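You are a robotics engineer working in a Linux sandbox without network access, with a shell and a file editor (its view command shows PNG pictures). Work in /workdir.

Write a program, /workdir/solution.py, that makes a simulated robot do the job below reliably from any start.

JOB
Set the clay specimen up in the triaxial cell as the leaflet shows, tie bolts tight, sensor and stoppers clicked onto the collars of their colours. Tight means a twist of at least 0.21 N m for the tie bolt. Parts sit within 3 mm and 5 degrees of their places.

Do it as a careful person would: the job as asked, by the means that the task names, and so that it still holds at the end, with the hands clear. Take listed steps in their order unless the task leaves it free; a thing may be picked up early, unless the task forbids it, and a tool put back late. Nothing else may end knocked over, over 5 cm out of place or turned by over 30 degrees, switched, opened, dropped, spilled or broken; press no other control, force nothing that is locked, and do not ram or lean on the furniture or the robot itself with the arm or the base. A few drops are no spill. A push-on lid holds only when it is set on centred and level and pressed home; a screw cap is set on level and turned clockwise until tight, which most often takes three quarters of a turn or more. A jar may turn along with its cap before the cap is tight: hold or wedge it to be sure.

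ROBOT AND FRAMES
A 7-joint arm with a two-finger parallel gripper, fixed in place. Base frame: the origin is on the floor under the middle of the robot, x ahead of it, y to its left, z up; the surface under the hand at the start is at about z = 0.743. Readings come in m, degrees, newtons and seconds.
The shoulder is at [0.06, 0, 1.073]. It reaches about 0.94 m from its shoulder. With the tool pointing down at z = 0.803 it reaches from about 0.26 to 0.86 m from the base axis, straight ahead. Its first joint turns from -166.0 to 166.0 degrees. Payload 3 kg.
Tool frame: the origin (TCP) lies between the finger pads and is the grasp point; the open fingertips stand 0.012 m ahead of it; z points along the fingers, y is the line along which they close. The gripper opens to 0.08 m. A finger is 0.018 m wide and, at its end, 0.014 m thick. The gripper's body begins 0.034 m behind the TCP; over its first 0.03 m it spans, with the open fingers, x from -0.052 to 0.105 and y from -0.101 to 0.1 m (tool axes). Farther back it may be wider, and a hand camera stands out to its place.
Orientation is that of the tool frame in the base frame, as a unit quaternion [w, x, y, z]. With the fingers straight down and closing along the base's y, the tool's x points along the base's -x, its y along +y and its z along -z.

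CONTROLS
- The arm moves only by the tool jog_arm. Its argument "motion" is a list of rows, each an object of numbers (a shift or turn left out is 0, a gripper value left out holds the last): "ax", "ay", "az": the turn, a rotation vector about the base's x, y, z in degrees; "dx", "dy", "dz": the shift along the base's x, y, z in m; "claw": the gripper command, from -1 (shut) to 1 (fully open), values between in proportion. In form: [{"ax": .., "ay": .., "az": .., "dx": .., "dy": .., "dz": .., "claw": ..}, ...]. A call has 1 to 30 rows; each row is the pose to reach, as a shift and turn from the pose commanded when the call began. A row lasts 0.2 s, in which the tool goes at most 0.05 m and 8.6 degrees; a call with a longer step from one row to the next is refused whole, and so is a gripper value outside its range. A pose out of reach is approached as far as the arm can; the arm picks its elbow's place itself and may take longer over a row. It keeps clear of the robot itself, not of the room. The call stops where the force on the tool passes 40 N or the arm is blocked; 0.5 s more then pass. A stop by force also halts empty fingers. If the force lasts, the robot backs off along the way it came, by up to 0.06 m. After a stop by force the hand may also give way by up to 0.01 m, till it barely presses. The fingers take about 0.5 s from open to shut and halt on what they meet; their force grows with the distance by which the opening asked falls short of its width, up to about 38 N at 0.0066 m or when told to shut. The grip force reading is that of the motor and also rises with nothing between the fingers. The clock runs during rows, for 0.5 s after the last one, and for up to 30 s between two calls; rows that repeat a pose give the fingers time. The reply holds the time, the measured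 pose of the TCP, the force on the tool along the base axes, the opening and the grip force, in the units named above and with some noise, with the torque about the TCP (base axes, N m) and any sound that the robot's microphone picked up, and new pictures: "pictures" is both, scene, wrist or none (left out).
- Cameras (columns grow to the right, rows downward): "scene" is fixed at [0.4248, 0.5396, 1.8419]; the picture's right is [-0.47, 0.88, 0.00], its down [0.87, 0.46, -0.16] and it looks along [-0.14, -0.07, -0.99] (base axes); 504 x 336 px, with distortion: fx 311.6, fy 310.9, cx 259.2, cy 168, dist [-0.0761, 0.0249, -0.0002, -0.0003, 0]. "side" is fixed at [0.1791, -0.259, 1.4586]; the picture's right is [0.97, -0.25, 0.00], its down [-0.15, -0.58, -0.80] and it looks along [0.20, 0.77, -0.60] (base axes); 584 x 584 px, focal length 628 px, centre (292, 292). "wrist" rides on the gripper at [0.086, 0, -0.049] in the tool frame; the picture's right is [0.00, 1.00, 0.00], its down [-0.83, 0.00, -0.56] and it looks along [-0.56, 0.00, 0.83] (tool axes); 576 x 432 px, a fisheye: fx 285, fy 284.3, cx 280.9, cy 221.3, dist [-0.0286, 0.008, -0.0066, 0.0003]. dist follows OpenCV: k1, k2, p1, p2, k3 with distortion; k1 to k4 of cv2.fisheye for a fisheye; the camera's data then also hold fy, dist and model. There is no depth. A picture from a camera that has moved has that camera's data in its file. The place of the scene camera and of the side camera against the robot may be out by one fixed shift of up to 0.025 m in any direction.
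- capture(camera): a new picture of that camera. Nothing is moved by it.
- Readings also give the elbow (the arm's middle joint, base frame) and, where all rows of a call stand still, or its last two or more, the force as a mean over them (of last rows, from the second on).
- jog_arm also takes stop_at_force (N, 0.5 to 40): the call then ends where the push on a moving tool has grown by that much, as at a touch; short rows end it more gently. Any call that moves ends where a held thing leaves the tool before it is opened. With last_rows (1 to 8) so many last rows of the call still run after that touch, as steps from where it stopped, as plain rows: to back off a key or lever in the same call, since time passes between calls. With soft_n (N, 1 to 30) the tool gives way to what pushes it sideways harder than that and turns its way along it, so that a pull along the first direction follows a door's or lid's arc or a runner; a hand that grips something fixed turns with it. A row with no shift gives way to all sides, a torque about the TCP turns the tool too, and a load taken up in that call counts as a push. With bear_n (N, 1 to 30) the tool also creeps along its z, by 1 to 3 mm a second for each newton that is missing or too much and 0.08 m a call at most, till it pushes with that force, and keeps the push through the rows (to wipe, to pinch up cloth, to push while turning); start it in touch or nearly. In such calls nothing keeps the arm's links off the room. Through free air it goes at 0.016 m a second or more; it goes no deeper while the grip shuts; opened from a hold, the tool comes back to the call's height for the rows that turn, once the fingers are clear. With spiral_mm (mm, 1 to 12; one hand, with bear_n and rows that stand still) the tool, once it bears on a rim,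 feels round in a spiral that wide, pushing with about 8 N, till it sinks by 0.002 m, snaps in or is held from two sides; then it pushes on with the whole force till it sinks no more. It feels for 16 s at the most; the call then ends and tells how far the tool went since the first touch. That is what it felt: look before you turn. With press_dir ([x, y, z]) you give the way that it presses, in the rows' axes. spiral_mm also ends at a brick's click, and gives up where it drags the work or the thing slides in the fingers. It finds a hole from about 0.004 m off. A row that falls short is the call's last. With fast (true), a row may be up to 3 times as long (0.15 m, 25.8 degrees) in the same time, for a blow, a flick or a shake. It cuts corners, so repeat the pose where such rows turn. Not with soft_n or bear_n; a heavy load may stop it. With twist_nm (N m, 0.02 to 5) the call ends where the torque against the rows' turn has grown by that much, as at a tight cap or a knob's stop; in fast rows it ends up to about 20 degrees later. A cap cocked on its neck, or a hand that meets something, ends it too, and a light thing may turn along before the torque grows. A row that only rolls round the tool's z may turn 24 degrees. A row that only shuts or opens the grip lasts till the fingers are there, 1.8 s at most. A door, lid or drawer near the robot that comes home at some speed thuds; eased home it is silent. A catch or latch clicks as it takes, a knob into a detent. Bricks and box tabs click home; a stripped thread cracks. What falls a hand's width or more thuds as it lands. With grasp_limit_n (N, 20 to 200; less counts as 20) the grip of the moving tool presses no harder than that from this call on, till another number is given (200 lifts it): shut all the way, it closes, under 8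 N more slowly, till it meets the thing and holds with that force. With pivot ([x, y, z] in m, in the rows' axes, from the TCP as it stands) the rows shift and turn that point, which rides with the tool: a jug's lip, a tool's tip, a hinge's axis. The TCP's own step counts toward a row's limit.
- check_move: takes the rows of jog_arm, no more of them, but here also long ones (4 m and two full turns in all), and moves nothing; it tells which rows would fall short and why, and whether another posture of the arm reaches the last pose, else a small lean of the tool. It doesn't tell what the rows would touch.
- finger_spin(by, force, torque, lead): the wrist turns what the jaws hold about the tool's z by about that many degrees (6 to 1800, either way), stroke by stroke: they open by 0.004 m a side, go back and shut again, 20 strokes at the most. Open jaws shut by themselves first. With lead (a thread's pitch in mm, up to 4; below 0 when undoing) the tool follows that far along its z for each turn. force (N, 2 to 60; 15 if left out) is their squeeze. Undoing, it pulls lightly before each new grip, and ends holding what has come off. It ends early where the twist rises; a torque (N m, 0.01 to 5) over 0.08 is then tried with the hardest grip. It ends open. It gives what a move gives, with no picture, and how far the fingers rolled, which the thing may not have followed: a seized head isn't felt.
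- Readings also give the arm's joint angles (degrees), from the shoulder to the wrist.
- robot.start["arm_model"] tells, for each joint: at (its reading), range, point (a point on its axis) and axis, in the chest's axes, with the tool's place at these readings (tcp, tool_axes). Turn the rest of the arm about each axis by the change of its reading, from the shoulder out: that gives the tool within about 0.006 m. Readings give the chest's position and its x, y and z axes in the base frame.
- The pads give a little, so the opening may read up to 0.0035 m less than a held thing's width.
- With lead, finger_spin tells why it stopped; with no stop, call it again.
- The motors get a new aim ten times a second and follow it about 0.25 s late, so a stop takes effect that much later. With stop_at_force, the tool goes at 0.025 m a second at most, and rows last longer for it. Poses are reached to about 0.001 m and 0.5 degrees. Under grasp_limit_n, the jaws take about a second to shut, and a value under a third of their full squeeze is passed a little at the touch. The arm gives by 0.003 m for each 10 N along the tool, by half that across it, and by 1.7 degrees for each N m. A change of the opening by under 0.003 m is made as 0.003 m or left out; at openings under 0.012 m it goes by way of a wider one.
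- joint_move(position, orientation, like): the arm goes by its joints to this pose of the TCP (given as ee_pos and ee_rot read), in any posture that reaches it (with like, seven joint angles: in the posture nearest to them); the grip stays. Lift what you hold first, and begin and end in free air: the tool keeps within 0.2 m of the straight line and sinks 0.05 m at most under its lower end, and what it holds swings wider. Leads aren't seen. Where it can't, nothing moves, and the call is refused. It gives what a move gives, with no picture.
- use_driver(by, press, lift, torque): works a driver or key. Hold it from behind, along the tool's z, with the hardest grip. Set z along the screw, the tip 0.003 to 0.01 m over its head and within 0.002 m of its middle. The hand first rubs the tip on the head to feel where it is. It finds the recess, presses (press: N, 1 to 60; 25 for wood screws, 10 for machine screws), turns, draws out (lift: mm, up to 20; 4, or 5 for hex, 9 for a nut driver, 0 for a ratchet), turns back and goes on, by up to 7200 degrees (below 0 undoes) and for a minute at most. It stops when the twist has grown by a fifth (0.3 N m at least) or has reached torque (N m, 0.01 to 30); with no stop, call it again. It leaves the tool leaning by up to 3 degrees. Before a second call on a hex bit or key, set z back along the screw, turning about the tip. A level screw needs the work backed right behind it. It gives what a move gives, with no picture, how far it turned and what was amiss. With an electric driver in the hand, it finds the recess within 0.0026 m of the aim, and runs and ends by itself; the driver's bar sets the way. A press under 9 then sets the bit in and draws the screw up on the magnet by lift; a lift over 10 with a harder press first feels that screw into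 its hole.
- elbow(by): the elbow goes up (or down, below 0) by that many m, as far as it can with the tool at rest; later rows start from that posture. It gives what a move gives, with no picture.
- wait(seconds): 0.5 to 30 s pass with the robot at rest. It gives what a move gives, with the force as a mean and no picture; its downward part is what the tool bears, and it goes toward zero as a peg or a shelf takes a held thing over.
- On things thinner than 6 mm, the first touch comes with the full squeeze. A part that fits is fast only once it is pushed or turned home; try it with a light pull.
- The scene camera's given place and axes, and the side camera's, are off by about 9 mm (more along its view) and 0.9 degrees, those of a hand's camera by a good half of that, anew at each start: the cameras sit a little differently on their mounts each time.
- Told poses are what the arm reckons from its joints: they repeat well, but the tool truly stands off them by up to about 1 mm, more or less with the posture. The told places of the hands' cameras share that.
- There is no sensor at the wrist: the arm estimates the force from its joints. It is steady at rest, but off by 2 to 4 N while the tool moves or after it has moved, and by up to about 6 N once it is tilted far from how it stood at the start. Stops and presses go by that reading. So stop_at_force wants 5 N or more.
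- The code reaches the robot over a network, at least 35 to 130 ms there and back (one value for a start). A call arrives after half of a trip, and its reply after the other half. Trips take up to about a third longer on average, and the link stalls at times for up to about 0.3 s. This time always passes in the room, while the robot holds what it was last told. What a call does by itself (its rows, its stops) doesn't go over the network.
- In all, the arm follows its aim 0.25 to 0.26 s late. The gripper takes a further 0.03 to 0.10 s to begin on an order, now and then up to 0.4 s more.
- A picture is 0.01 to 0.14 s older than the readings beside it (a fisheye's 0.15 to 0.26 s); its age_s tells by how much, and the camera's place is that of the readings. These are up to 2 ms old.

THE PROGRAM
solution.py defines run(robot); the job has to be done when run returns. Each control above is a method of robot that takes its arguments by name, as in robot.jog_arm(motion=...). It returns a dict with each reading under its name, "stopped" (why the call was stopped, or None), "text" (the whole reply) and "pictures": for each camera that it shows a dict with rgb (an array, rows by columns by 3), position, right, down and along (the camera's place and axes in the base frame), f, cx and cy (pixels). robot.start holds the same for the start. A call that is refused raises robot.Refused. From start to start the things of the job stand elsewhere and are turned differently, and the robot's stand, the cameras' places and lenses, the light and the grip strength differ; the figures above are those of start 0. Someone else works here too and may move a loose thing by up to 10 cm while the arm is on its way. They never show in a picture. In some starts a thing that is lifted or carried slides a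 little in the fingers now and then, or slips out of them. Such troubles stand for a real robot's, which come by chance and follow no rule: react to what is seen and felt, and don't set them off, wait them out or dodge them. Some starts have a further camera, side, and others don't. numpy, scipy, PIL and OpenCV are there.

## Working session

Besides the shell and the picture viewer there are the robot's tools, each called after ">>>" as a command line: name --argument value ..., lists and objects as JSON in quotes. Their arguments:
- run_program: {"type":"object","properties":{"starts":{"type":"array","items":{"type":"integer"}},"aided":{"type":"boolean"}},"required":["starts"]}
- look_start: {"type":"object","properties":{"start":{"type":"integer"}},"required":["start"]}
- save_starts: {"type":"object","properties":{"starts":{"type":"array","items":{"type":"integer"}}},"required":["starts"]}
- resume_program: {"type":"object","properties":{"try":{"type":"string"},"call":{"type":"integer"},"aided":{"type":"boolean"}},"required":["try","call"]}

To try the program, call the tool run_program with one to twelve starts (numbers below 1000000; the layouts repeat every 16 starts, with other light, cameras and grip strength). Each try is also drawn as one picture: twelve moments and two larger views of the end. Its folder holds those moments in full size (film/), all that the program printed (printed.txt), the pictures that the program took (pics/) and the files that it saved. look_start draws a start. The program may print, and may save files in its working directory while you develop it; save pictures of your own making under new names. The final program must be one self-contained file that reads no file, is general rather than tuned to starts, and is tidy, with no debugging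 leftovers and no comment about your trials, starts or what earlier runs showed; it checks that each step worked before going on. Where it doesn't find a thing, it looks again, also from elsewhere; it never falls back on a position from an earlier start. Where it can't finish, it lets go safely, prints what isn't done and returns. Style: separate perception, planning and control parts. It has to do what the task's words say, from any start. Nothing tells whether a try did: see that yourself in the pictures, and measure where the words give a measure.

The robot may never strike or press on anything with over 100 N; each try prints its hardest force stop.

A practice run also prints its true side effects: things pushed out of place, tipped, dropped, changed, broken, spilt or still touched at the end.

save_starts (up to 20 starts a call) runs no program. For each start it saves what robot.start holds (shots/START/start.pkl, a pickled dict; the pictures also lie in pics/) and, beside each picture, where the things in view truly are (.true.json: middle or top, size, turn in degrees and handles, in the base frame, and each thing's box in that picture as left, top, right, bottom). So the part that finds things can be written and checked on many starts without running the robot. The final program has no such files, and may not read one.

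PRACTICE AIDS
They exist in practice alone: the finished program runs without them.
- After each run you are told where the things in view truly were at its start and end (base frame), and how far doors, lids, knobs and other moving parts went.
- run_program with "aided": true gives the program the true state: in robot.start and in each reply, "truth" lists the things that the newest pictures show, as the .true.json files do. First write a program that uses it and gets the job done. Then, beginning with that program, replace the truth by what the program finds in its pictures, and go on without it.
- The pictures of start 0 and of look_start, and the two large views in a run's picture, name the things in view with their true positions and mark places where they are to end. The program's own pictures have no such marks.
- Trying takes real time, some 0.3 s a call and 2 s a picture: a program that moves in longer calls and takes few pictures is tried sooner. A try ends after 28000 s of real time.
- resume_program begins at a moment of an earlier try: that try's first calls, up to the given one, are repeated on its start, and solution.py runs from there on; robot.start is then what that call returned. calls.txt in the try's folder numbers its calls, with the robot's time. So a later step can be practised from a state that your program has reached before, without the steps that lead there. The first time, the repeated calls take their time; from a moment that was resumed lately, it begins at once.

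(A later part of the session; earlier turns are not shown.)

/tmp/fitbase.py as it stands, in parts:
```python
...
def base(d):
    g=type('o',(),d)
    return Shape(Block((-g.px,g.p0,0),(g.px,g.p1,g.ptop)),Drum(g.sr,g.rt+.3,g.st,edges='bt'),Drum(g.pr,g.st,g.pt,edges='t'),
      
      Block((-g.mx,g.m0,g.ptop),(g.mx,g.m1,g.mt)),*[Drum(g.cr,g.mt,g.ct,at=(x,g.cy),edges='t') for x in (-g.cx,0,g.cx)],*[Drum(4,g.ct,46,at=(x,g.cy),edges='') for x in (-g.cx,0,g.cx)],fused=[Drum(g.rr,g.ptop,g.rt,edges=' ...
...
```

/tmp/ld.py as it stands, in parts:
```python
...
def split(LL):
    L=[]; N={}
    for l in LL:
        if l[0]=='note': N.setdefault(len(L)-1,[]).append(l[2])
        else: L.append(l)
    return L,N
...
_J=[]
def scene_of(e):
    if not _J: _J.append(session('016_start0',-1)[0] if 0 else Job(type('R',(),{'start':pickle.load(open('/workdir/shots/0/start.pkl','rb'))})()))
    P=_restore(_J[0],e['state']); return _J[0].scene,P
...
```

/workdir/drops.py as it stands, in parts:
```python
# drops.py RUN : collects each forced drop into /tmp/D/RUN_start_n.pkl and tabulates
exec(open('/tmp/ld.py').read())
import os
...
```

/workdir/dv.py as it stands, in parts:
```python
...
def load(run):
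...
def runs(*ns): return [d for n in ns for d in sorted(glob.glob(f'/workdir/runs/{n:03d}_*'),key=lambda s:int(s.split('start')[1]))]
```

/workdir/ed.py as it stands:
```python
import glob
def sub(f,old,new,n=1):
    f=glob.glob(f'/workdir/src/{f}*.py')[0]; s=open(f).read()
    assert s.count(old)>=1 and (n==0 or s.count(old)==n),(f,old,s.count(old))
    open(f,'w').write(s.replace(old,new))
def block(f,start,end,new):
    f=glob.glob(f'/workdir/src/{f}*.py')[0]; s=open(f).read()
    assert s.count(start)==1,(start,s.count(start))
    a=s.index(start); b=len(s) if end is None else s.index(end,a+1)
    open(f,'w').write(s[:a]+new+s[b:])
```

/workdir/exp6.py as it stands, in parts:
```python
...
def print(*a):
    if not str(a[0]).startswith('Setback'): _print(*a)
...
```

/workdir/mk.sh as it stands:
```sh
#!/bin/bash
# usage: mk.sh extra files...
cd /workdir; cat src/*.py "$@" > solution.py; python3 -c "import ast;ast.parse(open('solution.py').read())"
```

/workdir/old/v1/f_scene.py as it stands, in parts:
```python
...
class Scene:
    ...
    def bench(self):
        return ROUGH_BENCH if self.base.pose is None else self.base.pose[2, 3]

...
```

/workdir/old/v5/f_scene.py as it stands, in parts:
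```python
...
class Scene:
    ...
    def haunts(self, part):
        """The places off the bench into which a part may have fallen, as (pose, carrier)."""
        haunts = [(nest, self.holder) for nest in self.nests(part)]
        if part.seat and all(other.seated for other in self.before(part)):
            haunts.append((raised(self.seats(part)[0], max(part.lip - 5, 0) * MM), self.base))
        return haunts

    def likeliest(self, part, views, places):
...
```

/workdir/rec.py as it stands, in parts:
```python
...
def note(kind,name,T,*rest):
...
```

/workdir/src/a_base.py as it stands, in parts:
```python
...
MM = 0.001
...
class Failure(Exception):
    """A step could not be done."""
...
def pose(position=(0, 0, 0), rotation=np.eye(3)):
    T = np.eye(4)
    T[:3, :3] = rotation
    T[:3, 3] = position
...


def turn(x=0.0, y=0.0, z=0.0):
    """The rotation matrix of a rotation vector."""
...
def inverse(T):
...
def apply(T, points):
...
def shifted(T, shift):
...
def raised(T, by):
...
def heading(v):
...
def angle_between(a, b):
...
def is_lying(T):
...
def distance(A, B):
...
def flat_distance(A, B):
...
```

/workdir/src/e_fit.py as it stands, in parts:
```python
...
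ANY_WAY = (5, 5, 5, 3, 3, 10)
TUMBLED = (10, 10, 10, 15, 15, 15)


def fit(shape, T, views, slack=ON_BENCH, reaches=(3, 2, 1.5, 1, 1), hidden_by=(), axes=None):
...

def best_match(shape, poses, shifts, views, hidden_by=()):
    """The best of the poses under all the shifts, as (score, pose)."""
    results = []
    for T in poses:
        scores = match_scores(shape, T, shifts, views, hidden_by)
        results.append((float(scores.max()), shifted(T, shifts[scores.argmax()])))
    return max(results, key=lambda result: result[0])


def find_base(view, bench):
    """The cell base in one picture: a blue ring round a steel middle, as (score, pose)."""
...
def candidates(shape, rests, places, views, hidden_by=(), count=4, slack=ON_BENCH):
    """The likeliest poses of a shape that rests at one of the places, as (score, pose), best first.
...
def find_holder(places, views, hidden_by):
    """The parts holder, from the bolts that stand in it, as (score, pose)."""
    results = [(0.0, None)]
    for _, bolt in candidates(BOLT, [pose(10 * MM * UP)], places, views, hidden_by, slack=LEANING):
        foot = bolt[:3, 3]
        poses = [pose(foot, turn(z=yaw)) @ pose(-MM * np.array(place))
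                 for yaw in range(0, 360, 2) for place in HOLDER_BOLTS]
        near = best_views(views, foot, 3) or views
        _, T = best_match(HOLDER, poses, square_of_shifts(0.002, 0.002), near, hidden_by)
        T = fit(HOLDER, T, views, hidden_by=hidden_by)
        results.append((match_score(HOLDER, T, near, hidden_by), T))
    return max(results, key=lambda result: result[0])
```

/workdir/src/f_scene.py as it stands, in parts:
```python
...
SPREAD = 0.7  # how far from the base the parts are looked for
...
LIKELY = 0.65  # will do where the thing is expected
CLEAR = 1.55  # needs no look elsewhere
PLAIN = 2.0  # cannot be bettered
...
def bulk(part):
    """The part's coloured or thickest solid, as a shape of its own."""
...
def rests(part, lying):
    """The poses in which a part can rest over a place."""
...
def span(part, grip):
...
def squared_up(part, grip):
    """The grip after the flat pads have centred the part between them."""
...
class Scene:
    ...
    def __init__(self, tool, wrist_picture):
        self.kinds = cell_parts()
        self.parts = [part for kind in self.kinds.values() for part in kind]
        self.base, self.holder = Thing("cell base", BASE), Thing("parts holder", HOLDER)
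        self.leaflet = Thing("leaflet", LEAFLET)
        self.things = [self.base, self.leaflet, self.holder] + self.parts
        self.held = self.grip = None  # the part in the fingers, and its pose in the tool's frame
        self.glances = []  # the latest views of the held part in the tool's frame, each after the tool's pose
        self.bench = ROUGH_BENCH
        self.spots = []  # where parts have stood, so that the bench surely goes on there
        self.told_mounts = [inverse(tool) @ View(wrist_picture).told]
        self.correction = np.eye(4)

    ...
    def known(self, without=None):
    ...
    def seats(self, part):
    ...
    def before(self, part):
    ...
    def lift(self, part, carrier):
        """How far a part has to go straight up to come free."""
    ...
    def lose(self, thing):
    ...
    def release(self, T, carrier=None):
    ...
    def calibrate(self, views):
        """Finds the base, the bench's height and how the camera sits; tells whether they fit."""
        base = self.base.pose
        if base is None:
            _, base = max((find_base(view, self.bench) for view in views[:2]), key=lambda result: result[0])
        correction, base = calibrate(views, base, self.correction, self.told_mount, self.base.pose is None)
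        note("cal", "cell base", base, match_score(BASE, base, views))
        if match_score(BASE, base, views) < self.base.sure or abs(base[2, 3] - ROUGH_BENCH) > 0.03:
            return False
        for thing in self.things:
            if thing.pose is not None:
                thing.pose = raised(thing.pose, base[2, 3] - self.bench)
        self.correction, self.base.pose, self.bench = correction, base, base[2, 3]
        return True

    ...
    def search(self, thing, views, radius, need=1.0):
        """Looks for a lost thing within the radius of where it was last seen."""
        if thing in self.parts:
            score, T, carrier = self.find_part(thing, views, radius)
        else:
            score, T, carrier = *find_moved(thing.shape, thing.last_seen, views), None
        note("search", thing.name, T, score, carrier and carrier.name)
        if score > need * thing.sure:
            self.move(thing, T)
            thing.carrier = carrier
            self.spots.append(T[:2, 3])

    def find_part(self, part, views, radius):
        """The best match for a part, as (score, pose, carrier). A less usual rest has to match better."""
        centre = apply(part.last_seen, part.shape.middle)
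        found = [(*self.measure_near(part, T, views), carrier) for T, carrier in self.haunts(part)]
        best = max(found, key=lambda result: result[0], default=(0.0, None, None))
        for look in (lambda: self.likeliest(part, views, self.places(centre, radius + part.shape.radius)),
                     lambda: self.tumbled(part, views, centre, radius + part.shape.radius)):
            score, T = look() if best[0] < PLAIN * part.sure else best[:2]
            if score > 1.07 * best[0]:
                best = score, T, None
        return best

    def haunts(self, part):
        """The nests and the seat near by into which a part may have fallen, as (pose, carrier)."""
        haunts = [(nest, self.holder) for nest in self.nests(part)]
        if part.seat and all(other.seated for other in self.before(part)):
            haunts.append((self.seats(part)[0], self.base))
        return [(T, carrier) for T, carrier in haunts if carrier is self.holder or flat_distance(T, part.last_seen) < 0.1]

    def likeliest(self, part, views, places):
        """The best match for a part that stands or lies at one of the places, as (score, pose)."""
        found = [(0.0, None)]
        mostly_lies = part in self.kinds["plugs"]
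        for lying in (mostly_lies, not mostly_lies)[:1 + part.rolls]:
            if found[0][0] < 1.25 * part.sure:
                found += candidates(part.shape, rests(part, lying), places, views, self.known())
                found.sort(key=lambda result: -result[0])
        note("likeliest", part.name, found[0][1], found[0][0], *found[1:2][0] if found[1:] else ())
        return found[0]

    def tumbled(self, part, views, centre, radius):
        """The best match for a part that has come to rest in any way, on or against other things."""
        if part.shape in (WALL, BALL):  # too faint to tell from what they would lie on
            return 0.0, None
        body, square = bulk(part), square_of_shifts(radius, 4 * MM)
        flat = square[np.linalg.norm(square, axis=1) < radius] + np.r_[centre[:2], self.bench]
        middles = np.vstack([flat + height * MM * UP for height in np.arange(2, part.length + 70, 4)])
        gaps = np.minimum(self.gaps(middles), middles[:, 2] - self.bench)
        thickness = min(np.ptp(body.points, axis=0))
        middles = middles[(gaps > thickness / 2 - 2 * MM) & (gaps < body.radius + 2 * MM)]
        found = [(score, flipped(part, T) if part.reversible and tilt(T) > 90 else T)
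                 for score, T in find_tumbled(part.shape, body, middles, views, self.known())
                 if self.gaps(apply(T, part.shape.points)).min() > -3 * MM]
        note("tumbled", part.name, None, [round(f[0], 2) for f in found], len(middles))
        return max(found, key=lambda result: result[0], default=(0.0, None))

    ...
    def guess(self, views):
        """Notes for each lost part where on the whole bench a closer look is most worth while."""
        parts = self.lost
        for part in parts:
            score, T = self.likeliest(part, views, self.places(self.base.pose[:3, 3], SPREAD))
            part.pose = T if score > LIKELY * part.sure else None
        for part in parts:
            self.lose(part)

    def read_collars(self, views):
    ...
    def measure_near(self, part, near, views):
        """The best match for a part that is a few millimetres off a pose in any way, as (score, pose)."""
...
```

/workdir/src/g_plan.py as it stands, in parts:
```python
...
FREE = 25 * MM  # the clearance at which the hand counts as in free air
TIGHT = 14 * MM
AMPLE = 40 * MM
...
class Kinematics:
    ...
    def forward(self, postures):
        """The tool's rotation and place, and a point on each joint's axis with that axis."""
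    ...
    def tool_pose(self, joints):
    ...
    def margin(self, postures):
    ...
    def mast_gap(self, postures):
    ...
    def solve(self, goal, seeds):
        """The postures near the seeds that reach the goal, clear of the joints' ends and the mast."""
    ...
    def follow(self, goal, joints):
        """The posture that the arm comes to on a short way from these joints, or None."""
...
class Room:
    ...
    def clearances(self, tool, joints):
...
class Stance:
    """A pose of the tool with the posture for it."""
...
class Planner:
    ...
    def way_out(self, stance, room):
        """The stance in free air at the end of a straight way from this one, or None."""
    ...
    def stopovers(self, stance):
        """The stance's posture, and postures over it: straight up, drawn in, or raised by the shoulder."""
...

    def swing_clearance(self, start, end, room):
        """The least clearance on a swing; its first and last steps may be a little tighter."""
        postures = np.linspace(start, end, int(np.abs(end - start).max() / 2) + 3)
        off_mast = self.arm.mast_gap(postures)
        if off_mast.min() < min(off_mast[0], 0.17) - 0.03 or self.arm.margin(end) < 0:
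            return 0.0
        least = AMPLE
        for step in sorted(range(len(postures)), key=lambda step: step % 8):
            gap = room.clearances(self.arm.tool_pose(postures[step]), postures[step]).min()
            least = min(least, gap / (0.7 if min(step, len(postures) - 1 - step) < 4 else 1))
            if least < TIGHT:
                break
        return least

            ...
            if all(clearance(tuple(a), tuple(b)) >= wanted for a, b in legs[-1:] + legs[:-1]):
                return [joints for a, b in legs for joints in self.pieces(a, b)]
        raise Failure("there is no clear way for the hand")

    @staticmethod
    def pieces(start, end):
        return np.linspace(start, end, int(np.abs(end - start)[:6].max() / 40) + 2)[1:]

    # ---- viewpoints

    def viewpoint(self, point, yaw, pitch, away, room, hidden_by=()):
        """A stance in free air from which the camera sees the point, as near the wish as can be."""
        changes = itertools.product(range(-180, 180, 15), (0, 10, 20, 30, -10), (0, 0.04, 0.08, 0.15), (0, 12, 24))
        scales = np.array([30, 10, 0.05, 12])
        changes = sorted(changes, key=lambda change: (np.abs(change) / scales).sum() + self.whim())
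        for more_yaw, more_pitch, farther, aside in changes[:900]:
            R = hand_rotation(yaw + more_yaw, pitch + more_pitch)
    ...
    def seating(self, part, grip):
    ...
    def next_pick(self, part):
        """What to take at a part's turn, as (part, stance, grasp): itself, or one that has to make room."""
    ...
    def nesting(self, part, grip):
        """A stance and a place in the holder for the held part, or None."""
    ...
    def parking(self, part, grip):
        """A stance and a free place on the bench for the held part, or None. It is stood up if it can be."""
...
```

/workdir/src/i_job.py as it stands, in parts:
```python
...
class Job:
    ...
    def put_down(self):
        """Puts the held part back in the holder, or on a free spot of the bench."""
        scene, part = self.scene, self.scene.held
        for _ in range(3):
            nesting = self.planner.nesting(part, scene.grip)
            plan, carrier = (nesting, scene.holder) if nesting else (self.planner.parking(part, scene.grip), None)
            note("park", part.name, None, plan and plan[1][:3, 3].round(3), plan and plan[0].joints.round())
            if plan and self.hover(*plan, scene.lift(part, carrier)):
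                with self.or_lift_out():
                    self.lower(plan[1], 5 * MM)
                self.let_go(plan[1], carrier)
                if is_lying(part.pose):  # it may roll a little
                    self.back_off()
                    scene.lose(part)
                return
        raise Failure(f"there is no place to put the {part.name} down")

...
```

```bash
cd /workdir && python3 - <<'E'
from ed import *
sub('f_','''        return [(T, carrier) for T, carrier in haunts if carrier is self.holder or flat_distance(T, part.last_seen) < 0.1]
''','''        return haunts
''')
sub('f_','''        if part.seat and all(other.seated for other in self.before(part)):
            haunts.append((self.seats(part)[0], self.base))
''','''        if part.seat and all(other.seated for other in self.before(part)):
            haunts += [(seat, self.base) for seat in self.seats(part)[:1] if flat_distance(seat, part.last_seen) < 0.1]
''')
sub('f_','''"""The nests and the seat near by into which''','''"""The nests and the seat into which''')
sub('f_','''        if score > need * thing.sure:
            self.move''','''        self.hunches[thing] = score, T
        if score > need * thing.sure:
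            self.move''')
sub('f_','''        self.told_mounts = [inv''','''        self.hunches = {}  # the outcome of the latest search for each thing, as (score, pose)
        self.told_mounts = [inv''')
sub('f_','''            score, T = self.likeliest(part, views, self.places(self.base.pose[:3, 3], SPREAD))
            part.pose = T if score > LIKELY * part.sure else None
        for part in parts:
            self.lose(part)
''','''            score, T = best_of([self.likeliest(part, views, self.places(self.base.pose[:3, 3], SPREAD)),
                                self.hunches.pop(part, NO_MATCH)])
            part.pose = T if score > LIKELY * part.sure else None
        for part in parts:
            if part.pose is not None:
                self.lose(part)
''')
sub('e_','''def best_match(''','''def best_of(results):
    return max(results, key=lambda result: result[0], default=NO_MATCH)


def best_match(''')
sub('e_','TUMBLED = (10, 10, 10, 15, 15, 15)\n','TUMBLED = (10, 10, 10, 15, 15, 15)\nNO_MATCH = (0.0, None)  # as (score, pose)\n')
sub('e_','return max(results, key=lambda result: result[0])\n','return best_of(results)\n',0)
sub('e_','results = [(0.0, None)]','results = []')
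sub('f_','max((find_base(view, self.bench) for view in views[:2]), key=lambda result: result[0])','best_of(find_base(view, self.bench) for view in views[:2])')
sub('f_','return max(found, key=lambda result: result[0], default=(0.0, None))','return best_of(found)')
sub('f_','            return 0.0, None\n','            return NO_MATCH\n')
block('f_','        centre = apply(part.last_seen, part.shape.middle)','    def haunts','''        centre, reach = apply(part.last_seen, part.shape.middle), radius + part.shape.radius
        best = best_of([(*NO_MATCH, None)]
                       + [(*self.measure_near(part, T, views), carrier) for T, carrier in self.haunts(part)])
        for look in (self.likeliest, self.tumbled):
            score, T = look(part, views, centre, reach) if best[0] < PLAIN * part.sure else NO_MATCH
            if score > 1.07 * best[0]:
                best = score, T, None
        return best

''')
block('f_','    def likeliest(','    def tumbled','''    def likeliest(self, part, views, centre, radius):
        """The best match for a part that stands or lies flat within a circle, as (score, pose)."""
        places, best = self.places(centre, radius), NO_MATCH
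        mostly_lies = part in self.kinds["plugs"]
        for lying in (mostly_lies, not mostly_lies)[:1 + part.rolls]:
            if best[0] < CLEAR * part.sure:
                best = best_of([best] + candidates(part.shape, rests(part, lying), places, views, self.known()))
        note("likeliest", part.name, best[1], best[0])
        return best

''')
sub('f_','self.likeliest(part, views, self.places(self.base.pose[:3, 3], SPREAD))','self.likeliest(part, views, self.base.pose[:3, 3], SPREAD)')
block('g_','    def swing_clearance(','    # ---- viewpoints','''    def leg(self, start, end):
        """The postures from one to another, a short swing apart. A load keeps to the straight line, over the bench."""
        postures = np.linspace(start, end, int(np.abs(end - start)[:6].max() / (30 if self.scene.held else 40)) + 2)
        turns, places = self.arm.forward(postures)[:2]
        if self.scene.held:
            for i, place in enumerate(np.linspace(places[0], places[-1], len(places))):
                postures[i] = next(iter(self.arm.solve(pose(place, turns[i]), [postures[i]])), postures[i])
        return postures

    def leg_clearance(self, leg, room):
        """The least clearance on a leg; its first and last steps may be a little tighter."""
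        postures = np.vstack([np.linspace(a, b, int(np.abs(b - a).max() / 2) + 3) for a, b in zip(leg, leg[1:])])
        off_mast = self.arm.mast_gap(postures)
        if off_mast.min() < min(off_mast[0], 0.17) - 0.03 or self.arm.margin(leg[-1]) < 0:
            return 0.0
        least = AMPLE
        for step in sorted(range(len(postures)), key=lambda step: step % 8):
            gap = room.clearances(self.arm.tool_pose(postures[step]), postures[step]).min()
            least = min(least, gap / (0.7 if min(step, len(postures) - 1 - step) < 4 else 1))
            if least < TIGHT:
                break
        return least

    def route(self, start, end, room):
        """The postures to swing through between two stances in free air."""
        def length(way):
            tools = [self.arm.tool_pose(joints) for joints in way]
            return sum(distance(A, B) + angle_between(A[:3, 2], B[:3, 2]) / 100 for A, B in zip(tools, tools[1:]))

        @functools.cache
        def clearance(a, b):
            return self.leg_clearance(self.leg(np.array(a), np.array(b)), room)

        ways = sorted(([start.joints, up, down, end.joints]
                       for up, down in itertools.product(self.stopovers(start), self.stopovers(end))), key=length)
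        for wanted, way in itertools.product((FREE, TIGHT), ways):
            legs = [(a, b) for a, b in zip(way, way[1:]) if a is not b]
            if all(clearance(tuple(a), tuple(b)) >= wanted for a, b in legs[-1:] + legs[:-1]):
                return [joints for a, b in legs for joints in self.leg(a, b)[1:]]
        raise Failure("there is no clear way for the hand")

''')
E
./mk.sh rec.py; python3 /tmp/lint.py
cat > /tmp/states.py <<'E'
exec(open('/tmp/ld.py').read())
import os; out={}
for d in runs(24)+runs(25):
    k=int(d.split('start')[-1])%16
    with open(d+'/log.pkl','rb') as f:
        st=pickle.load(f)[2]
        while k not in out:
            a,_,r=pickle.load(f)
            if a=='note' and r[0]=='step' and 'disc' in r[1]: out[k]=r[3][0]
for k,d in ((10,'runs/022_start10'),):
    with open(d+'/log.pkl','rb') as f:
        while k not in out:
            a,_,r=pickle.load(f)
            if a=='note' and r[0]=='step' and 'disc' in r[1]: out[k]=r[3][0]
pickle.dump(out,open('/tmp/states.pkl','wb')); print(sorted(out))
E
python3 /tmp/states.py
cat > plansim.py <<'E'
# planning-only walk through the job on the 16 layouts (states from /tmp/states.pkl)
exec(open('/tmp/ld.py').read())
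ST=pickle.load(open('/tmp/states.pkl','rb'))
def carry(P,S,part,st,to,lift,rise):
    room=P.room(span(part,S.grip),part,S.grip); ends=[]
    for s,h in((st,lift),(to,rise)):
        T=raised(s.tool,h); ends.append(P.way_out(Stance(T,P.arm.follow(T,s.joints)),room))
    way=[ends[0].joints]+P.route(*ends,room); q=np.vstack([np.linspace(a,b,6) for a,b in zip(way,way[1:])])
    p=apply(inverse(S.base.pose),P.arm.forward(q)[1])/MM
    return 'z%d/%d out%d n%d'%(p[:,2].mean(),p[:,2].max(),min(p[0,1],p[-1,1])-p[:,1].min(),len(way)-1)
def set_in(P,S,due,log,route=True):
    for _ in range(5):
        part,st,g=P.next_pick(due); lift=S.lift(part,part.carrier); grip=squared_up(part,inverse(st.tool)@part.pose); S.held,S.grip=part,grip; S.lose(part)
        plan=part is due and P.seating(part,grip); c=S.base
        if not plan: plan=P.nesting(part,grip); c=S.holder
        if not plan: plan=P.parking(part,grip); c=None
        if not plan: raise Failure('no place')
        log.append((part,c,g,route and carry(P,S,part,st,plan[0],lift,S.lift(part,c)))); T=plan[1]
        if c is None and is_lying(T): T=shifted(pose(rotation=turn(z=heading(T[:3,2])))@rests(part,True)[0],np.r_[apply(T,bulk(part).middle)[:2],S.bench])
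        S.release(T,c)
        if c is S.base: part.seated=True; return
    raise Failure('loop')
if sys.argv[0].endswith('plansim.py'):
  for k in eval(sys.argv[1]):
    S,N=scene_of(dict(state=ST[k])); P=_J[0].planner; log=[]; t=time.time()
    try:
        for due in S.parts: set_in(P,S,due,log)
    except Failure as f: print('FAIL',due.name,f)
    print(k,'%ds'%(time.time()-t),'parked',[p.name.split()[-1] for p,c,g,r in log if c is not S.base],[r for p,c,g,r in log[-3:]],flush=True)
E
(python3 plansim.py 'range(8)' > /tmp/o1 2>&1 & python3 plansim.py 'range(8,16)' > /tmp/o2 2>&1; wait); cat /tmp/o1 /tmp/o2
```

```text
undefined STATE 2387
[0, 1, 2, 3, 4, 5, 6, 7, 8, 9, 10, 11, 12, 13, 14, 15]
0 31s parked ['sensor'] ['z48/48 out0 n1', 'z120/189 out0 n3', 'z188/200 out45 n7']
1 41s parked ['wall', 'stopper'] ['z95/120 out0 n3', 'z48/48 out0 n1', 'z116/182 out0 n2']
2 32s parked ['stopper', 'sensor'] ['z149/200 out48 n4', 'z150/199 out47 n8', 'z117/182 out0 n3']
3 27s parked [] ['z129/182 out0 n3', 'z120/189 out0 n3', 'z116/182 out0 n2']
4 32s parked [] ['z144/199 out55 n5', 'z119/189 out0 n2', 'z190/200 out0 n7']
5 27s parked ['sensor', 'stopper'] ['z188/203 out39 n7', 'z48/48 out0 n1', 'z116/182 out0 n3']
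6 30s parked ['stopper'] ['z88/120 out2 n4', 'z95/119 out0 n3', 'z142/200 out0 n4']
7 19s parked [] ['z93/119 out0 n3', 'z140/189 out0 n5', 'z134/199 out0 n7']
8 30s parked [] ['z103/119 out59 n3', 'z120/189 out0 n4', 'z129/182 out0 n3']
9 47s parked ['wall', 'sensor', 'stopper'] ['z120/189 out0 n3', 'z48/48 out0 n2', 'z141/199 out0 n4']
10 27s parked ['stopper', 'sensor', 'stopper'] ['z155/199 out36 n8', 'z86/120 out15 n3', 'z186/280 out36 n6']
11 31s parked ['sensor'] ['z43/48 out0 n1', 'z120/189 out0 n3', 'z116/182 out0 n3']
12 45s parked ['stopper', 'stopper'] ['z235/285 out0 n7', 'z83/120 out39 n3', 'z216/279 out39 n5']
13 32s parked ['stopper', 'sensor'] ['z48/48 out0 n1', 'z137/200 out51 n6', 'z118/182 out0 n2']
14 23s parked [] ['z88/120 out0 n10', 'z137/199 out54 n10', 'z116/182 out0 n3']
15 19s parked [] ['z109/120 out26 n4', 'z113/189 out0 n1', 'z116/182 out0 n2']
```

```bash
cd /workdir && ls && ls src && wc -l src/*.py && cat mk.sh
```

```text
calls.py
ctl.py
drop.py
drops.py
dv.py
ed.py
exp1.py
exp2.py
exp3.py
exp4.py
exp5.py
exp6.py
geo.py
inh.py
jolt.py
mk.sh
old
ov.py
pics
pics.py
plansim.py
r.sh
rec.py
rep.py
replay.py
runs
shots
slides.py
slips.py
solution.py
spins.py
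src
start0
stats.py
tmp
trk.py
turns.py
a_base.py
b_solids.py
c_parts.py
c_things.py
d_view.py
e_fit.py
f_scene.py
g_plan.py
h_arm.py
i_job.py
   121 src/a_base.py
   205 src/b_solids.py
    74 src/c_parts.py
    67 src/c_things.py
   182 src/d_view.py
   245 src/e_fit.py
   422 src/f_scene.py
   501 src/g_plan.py
    90 src/h_arm.py
   427 src/i_job.py
  2334 total
#!/bin/bash
# usage: mk.sh extra files...
cd /workdir; cat src/*.py "$@" > solution.py; python3 -c "import ast;ast.parse(open('solution.py').read())"
```

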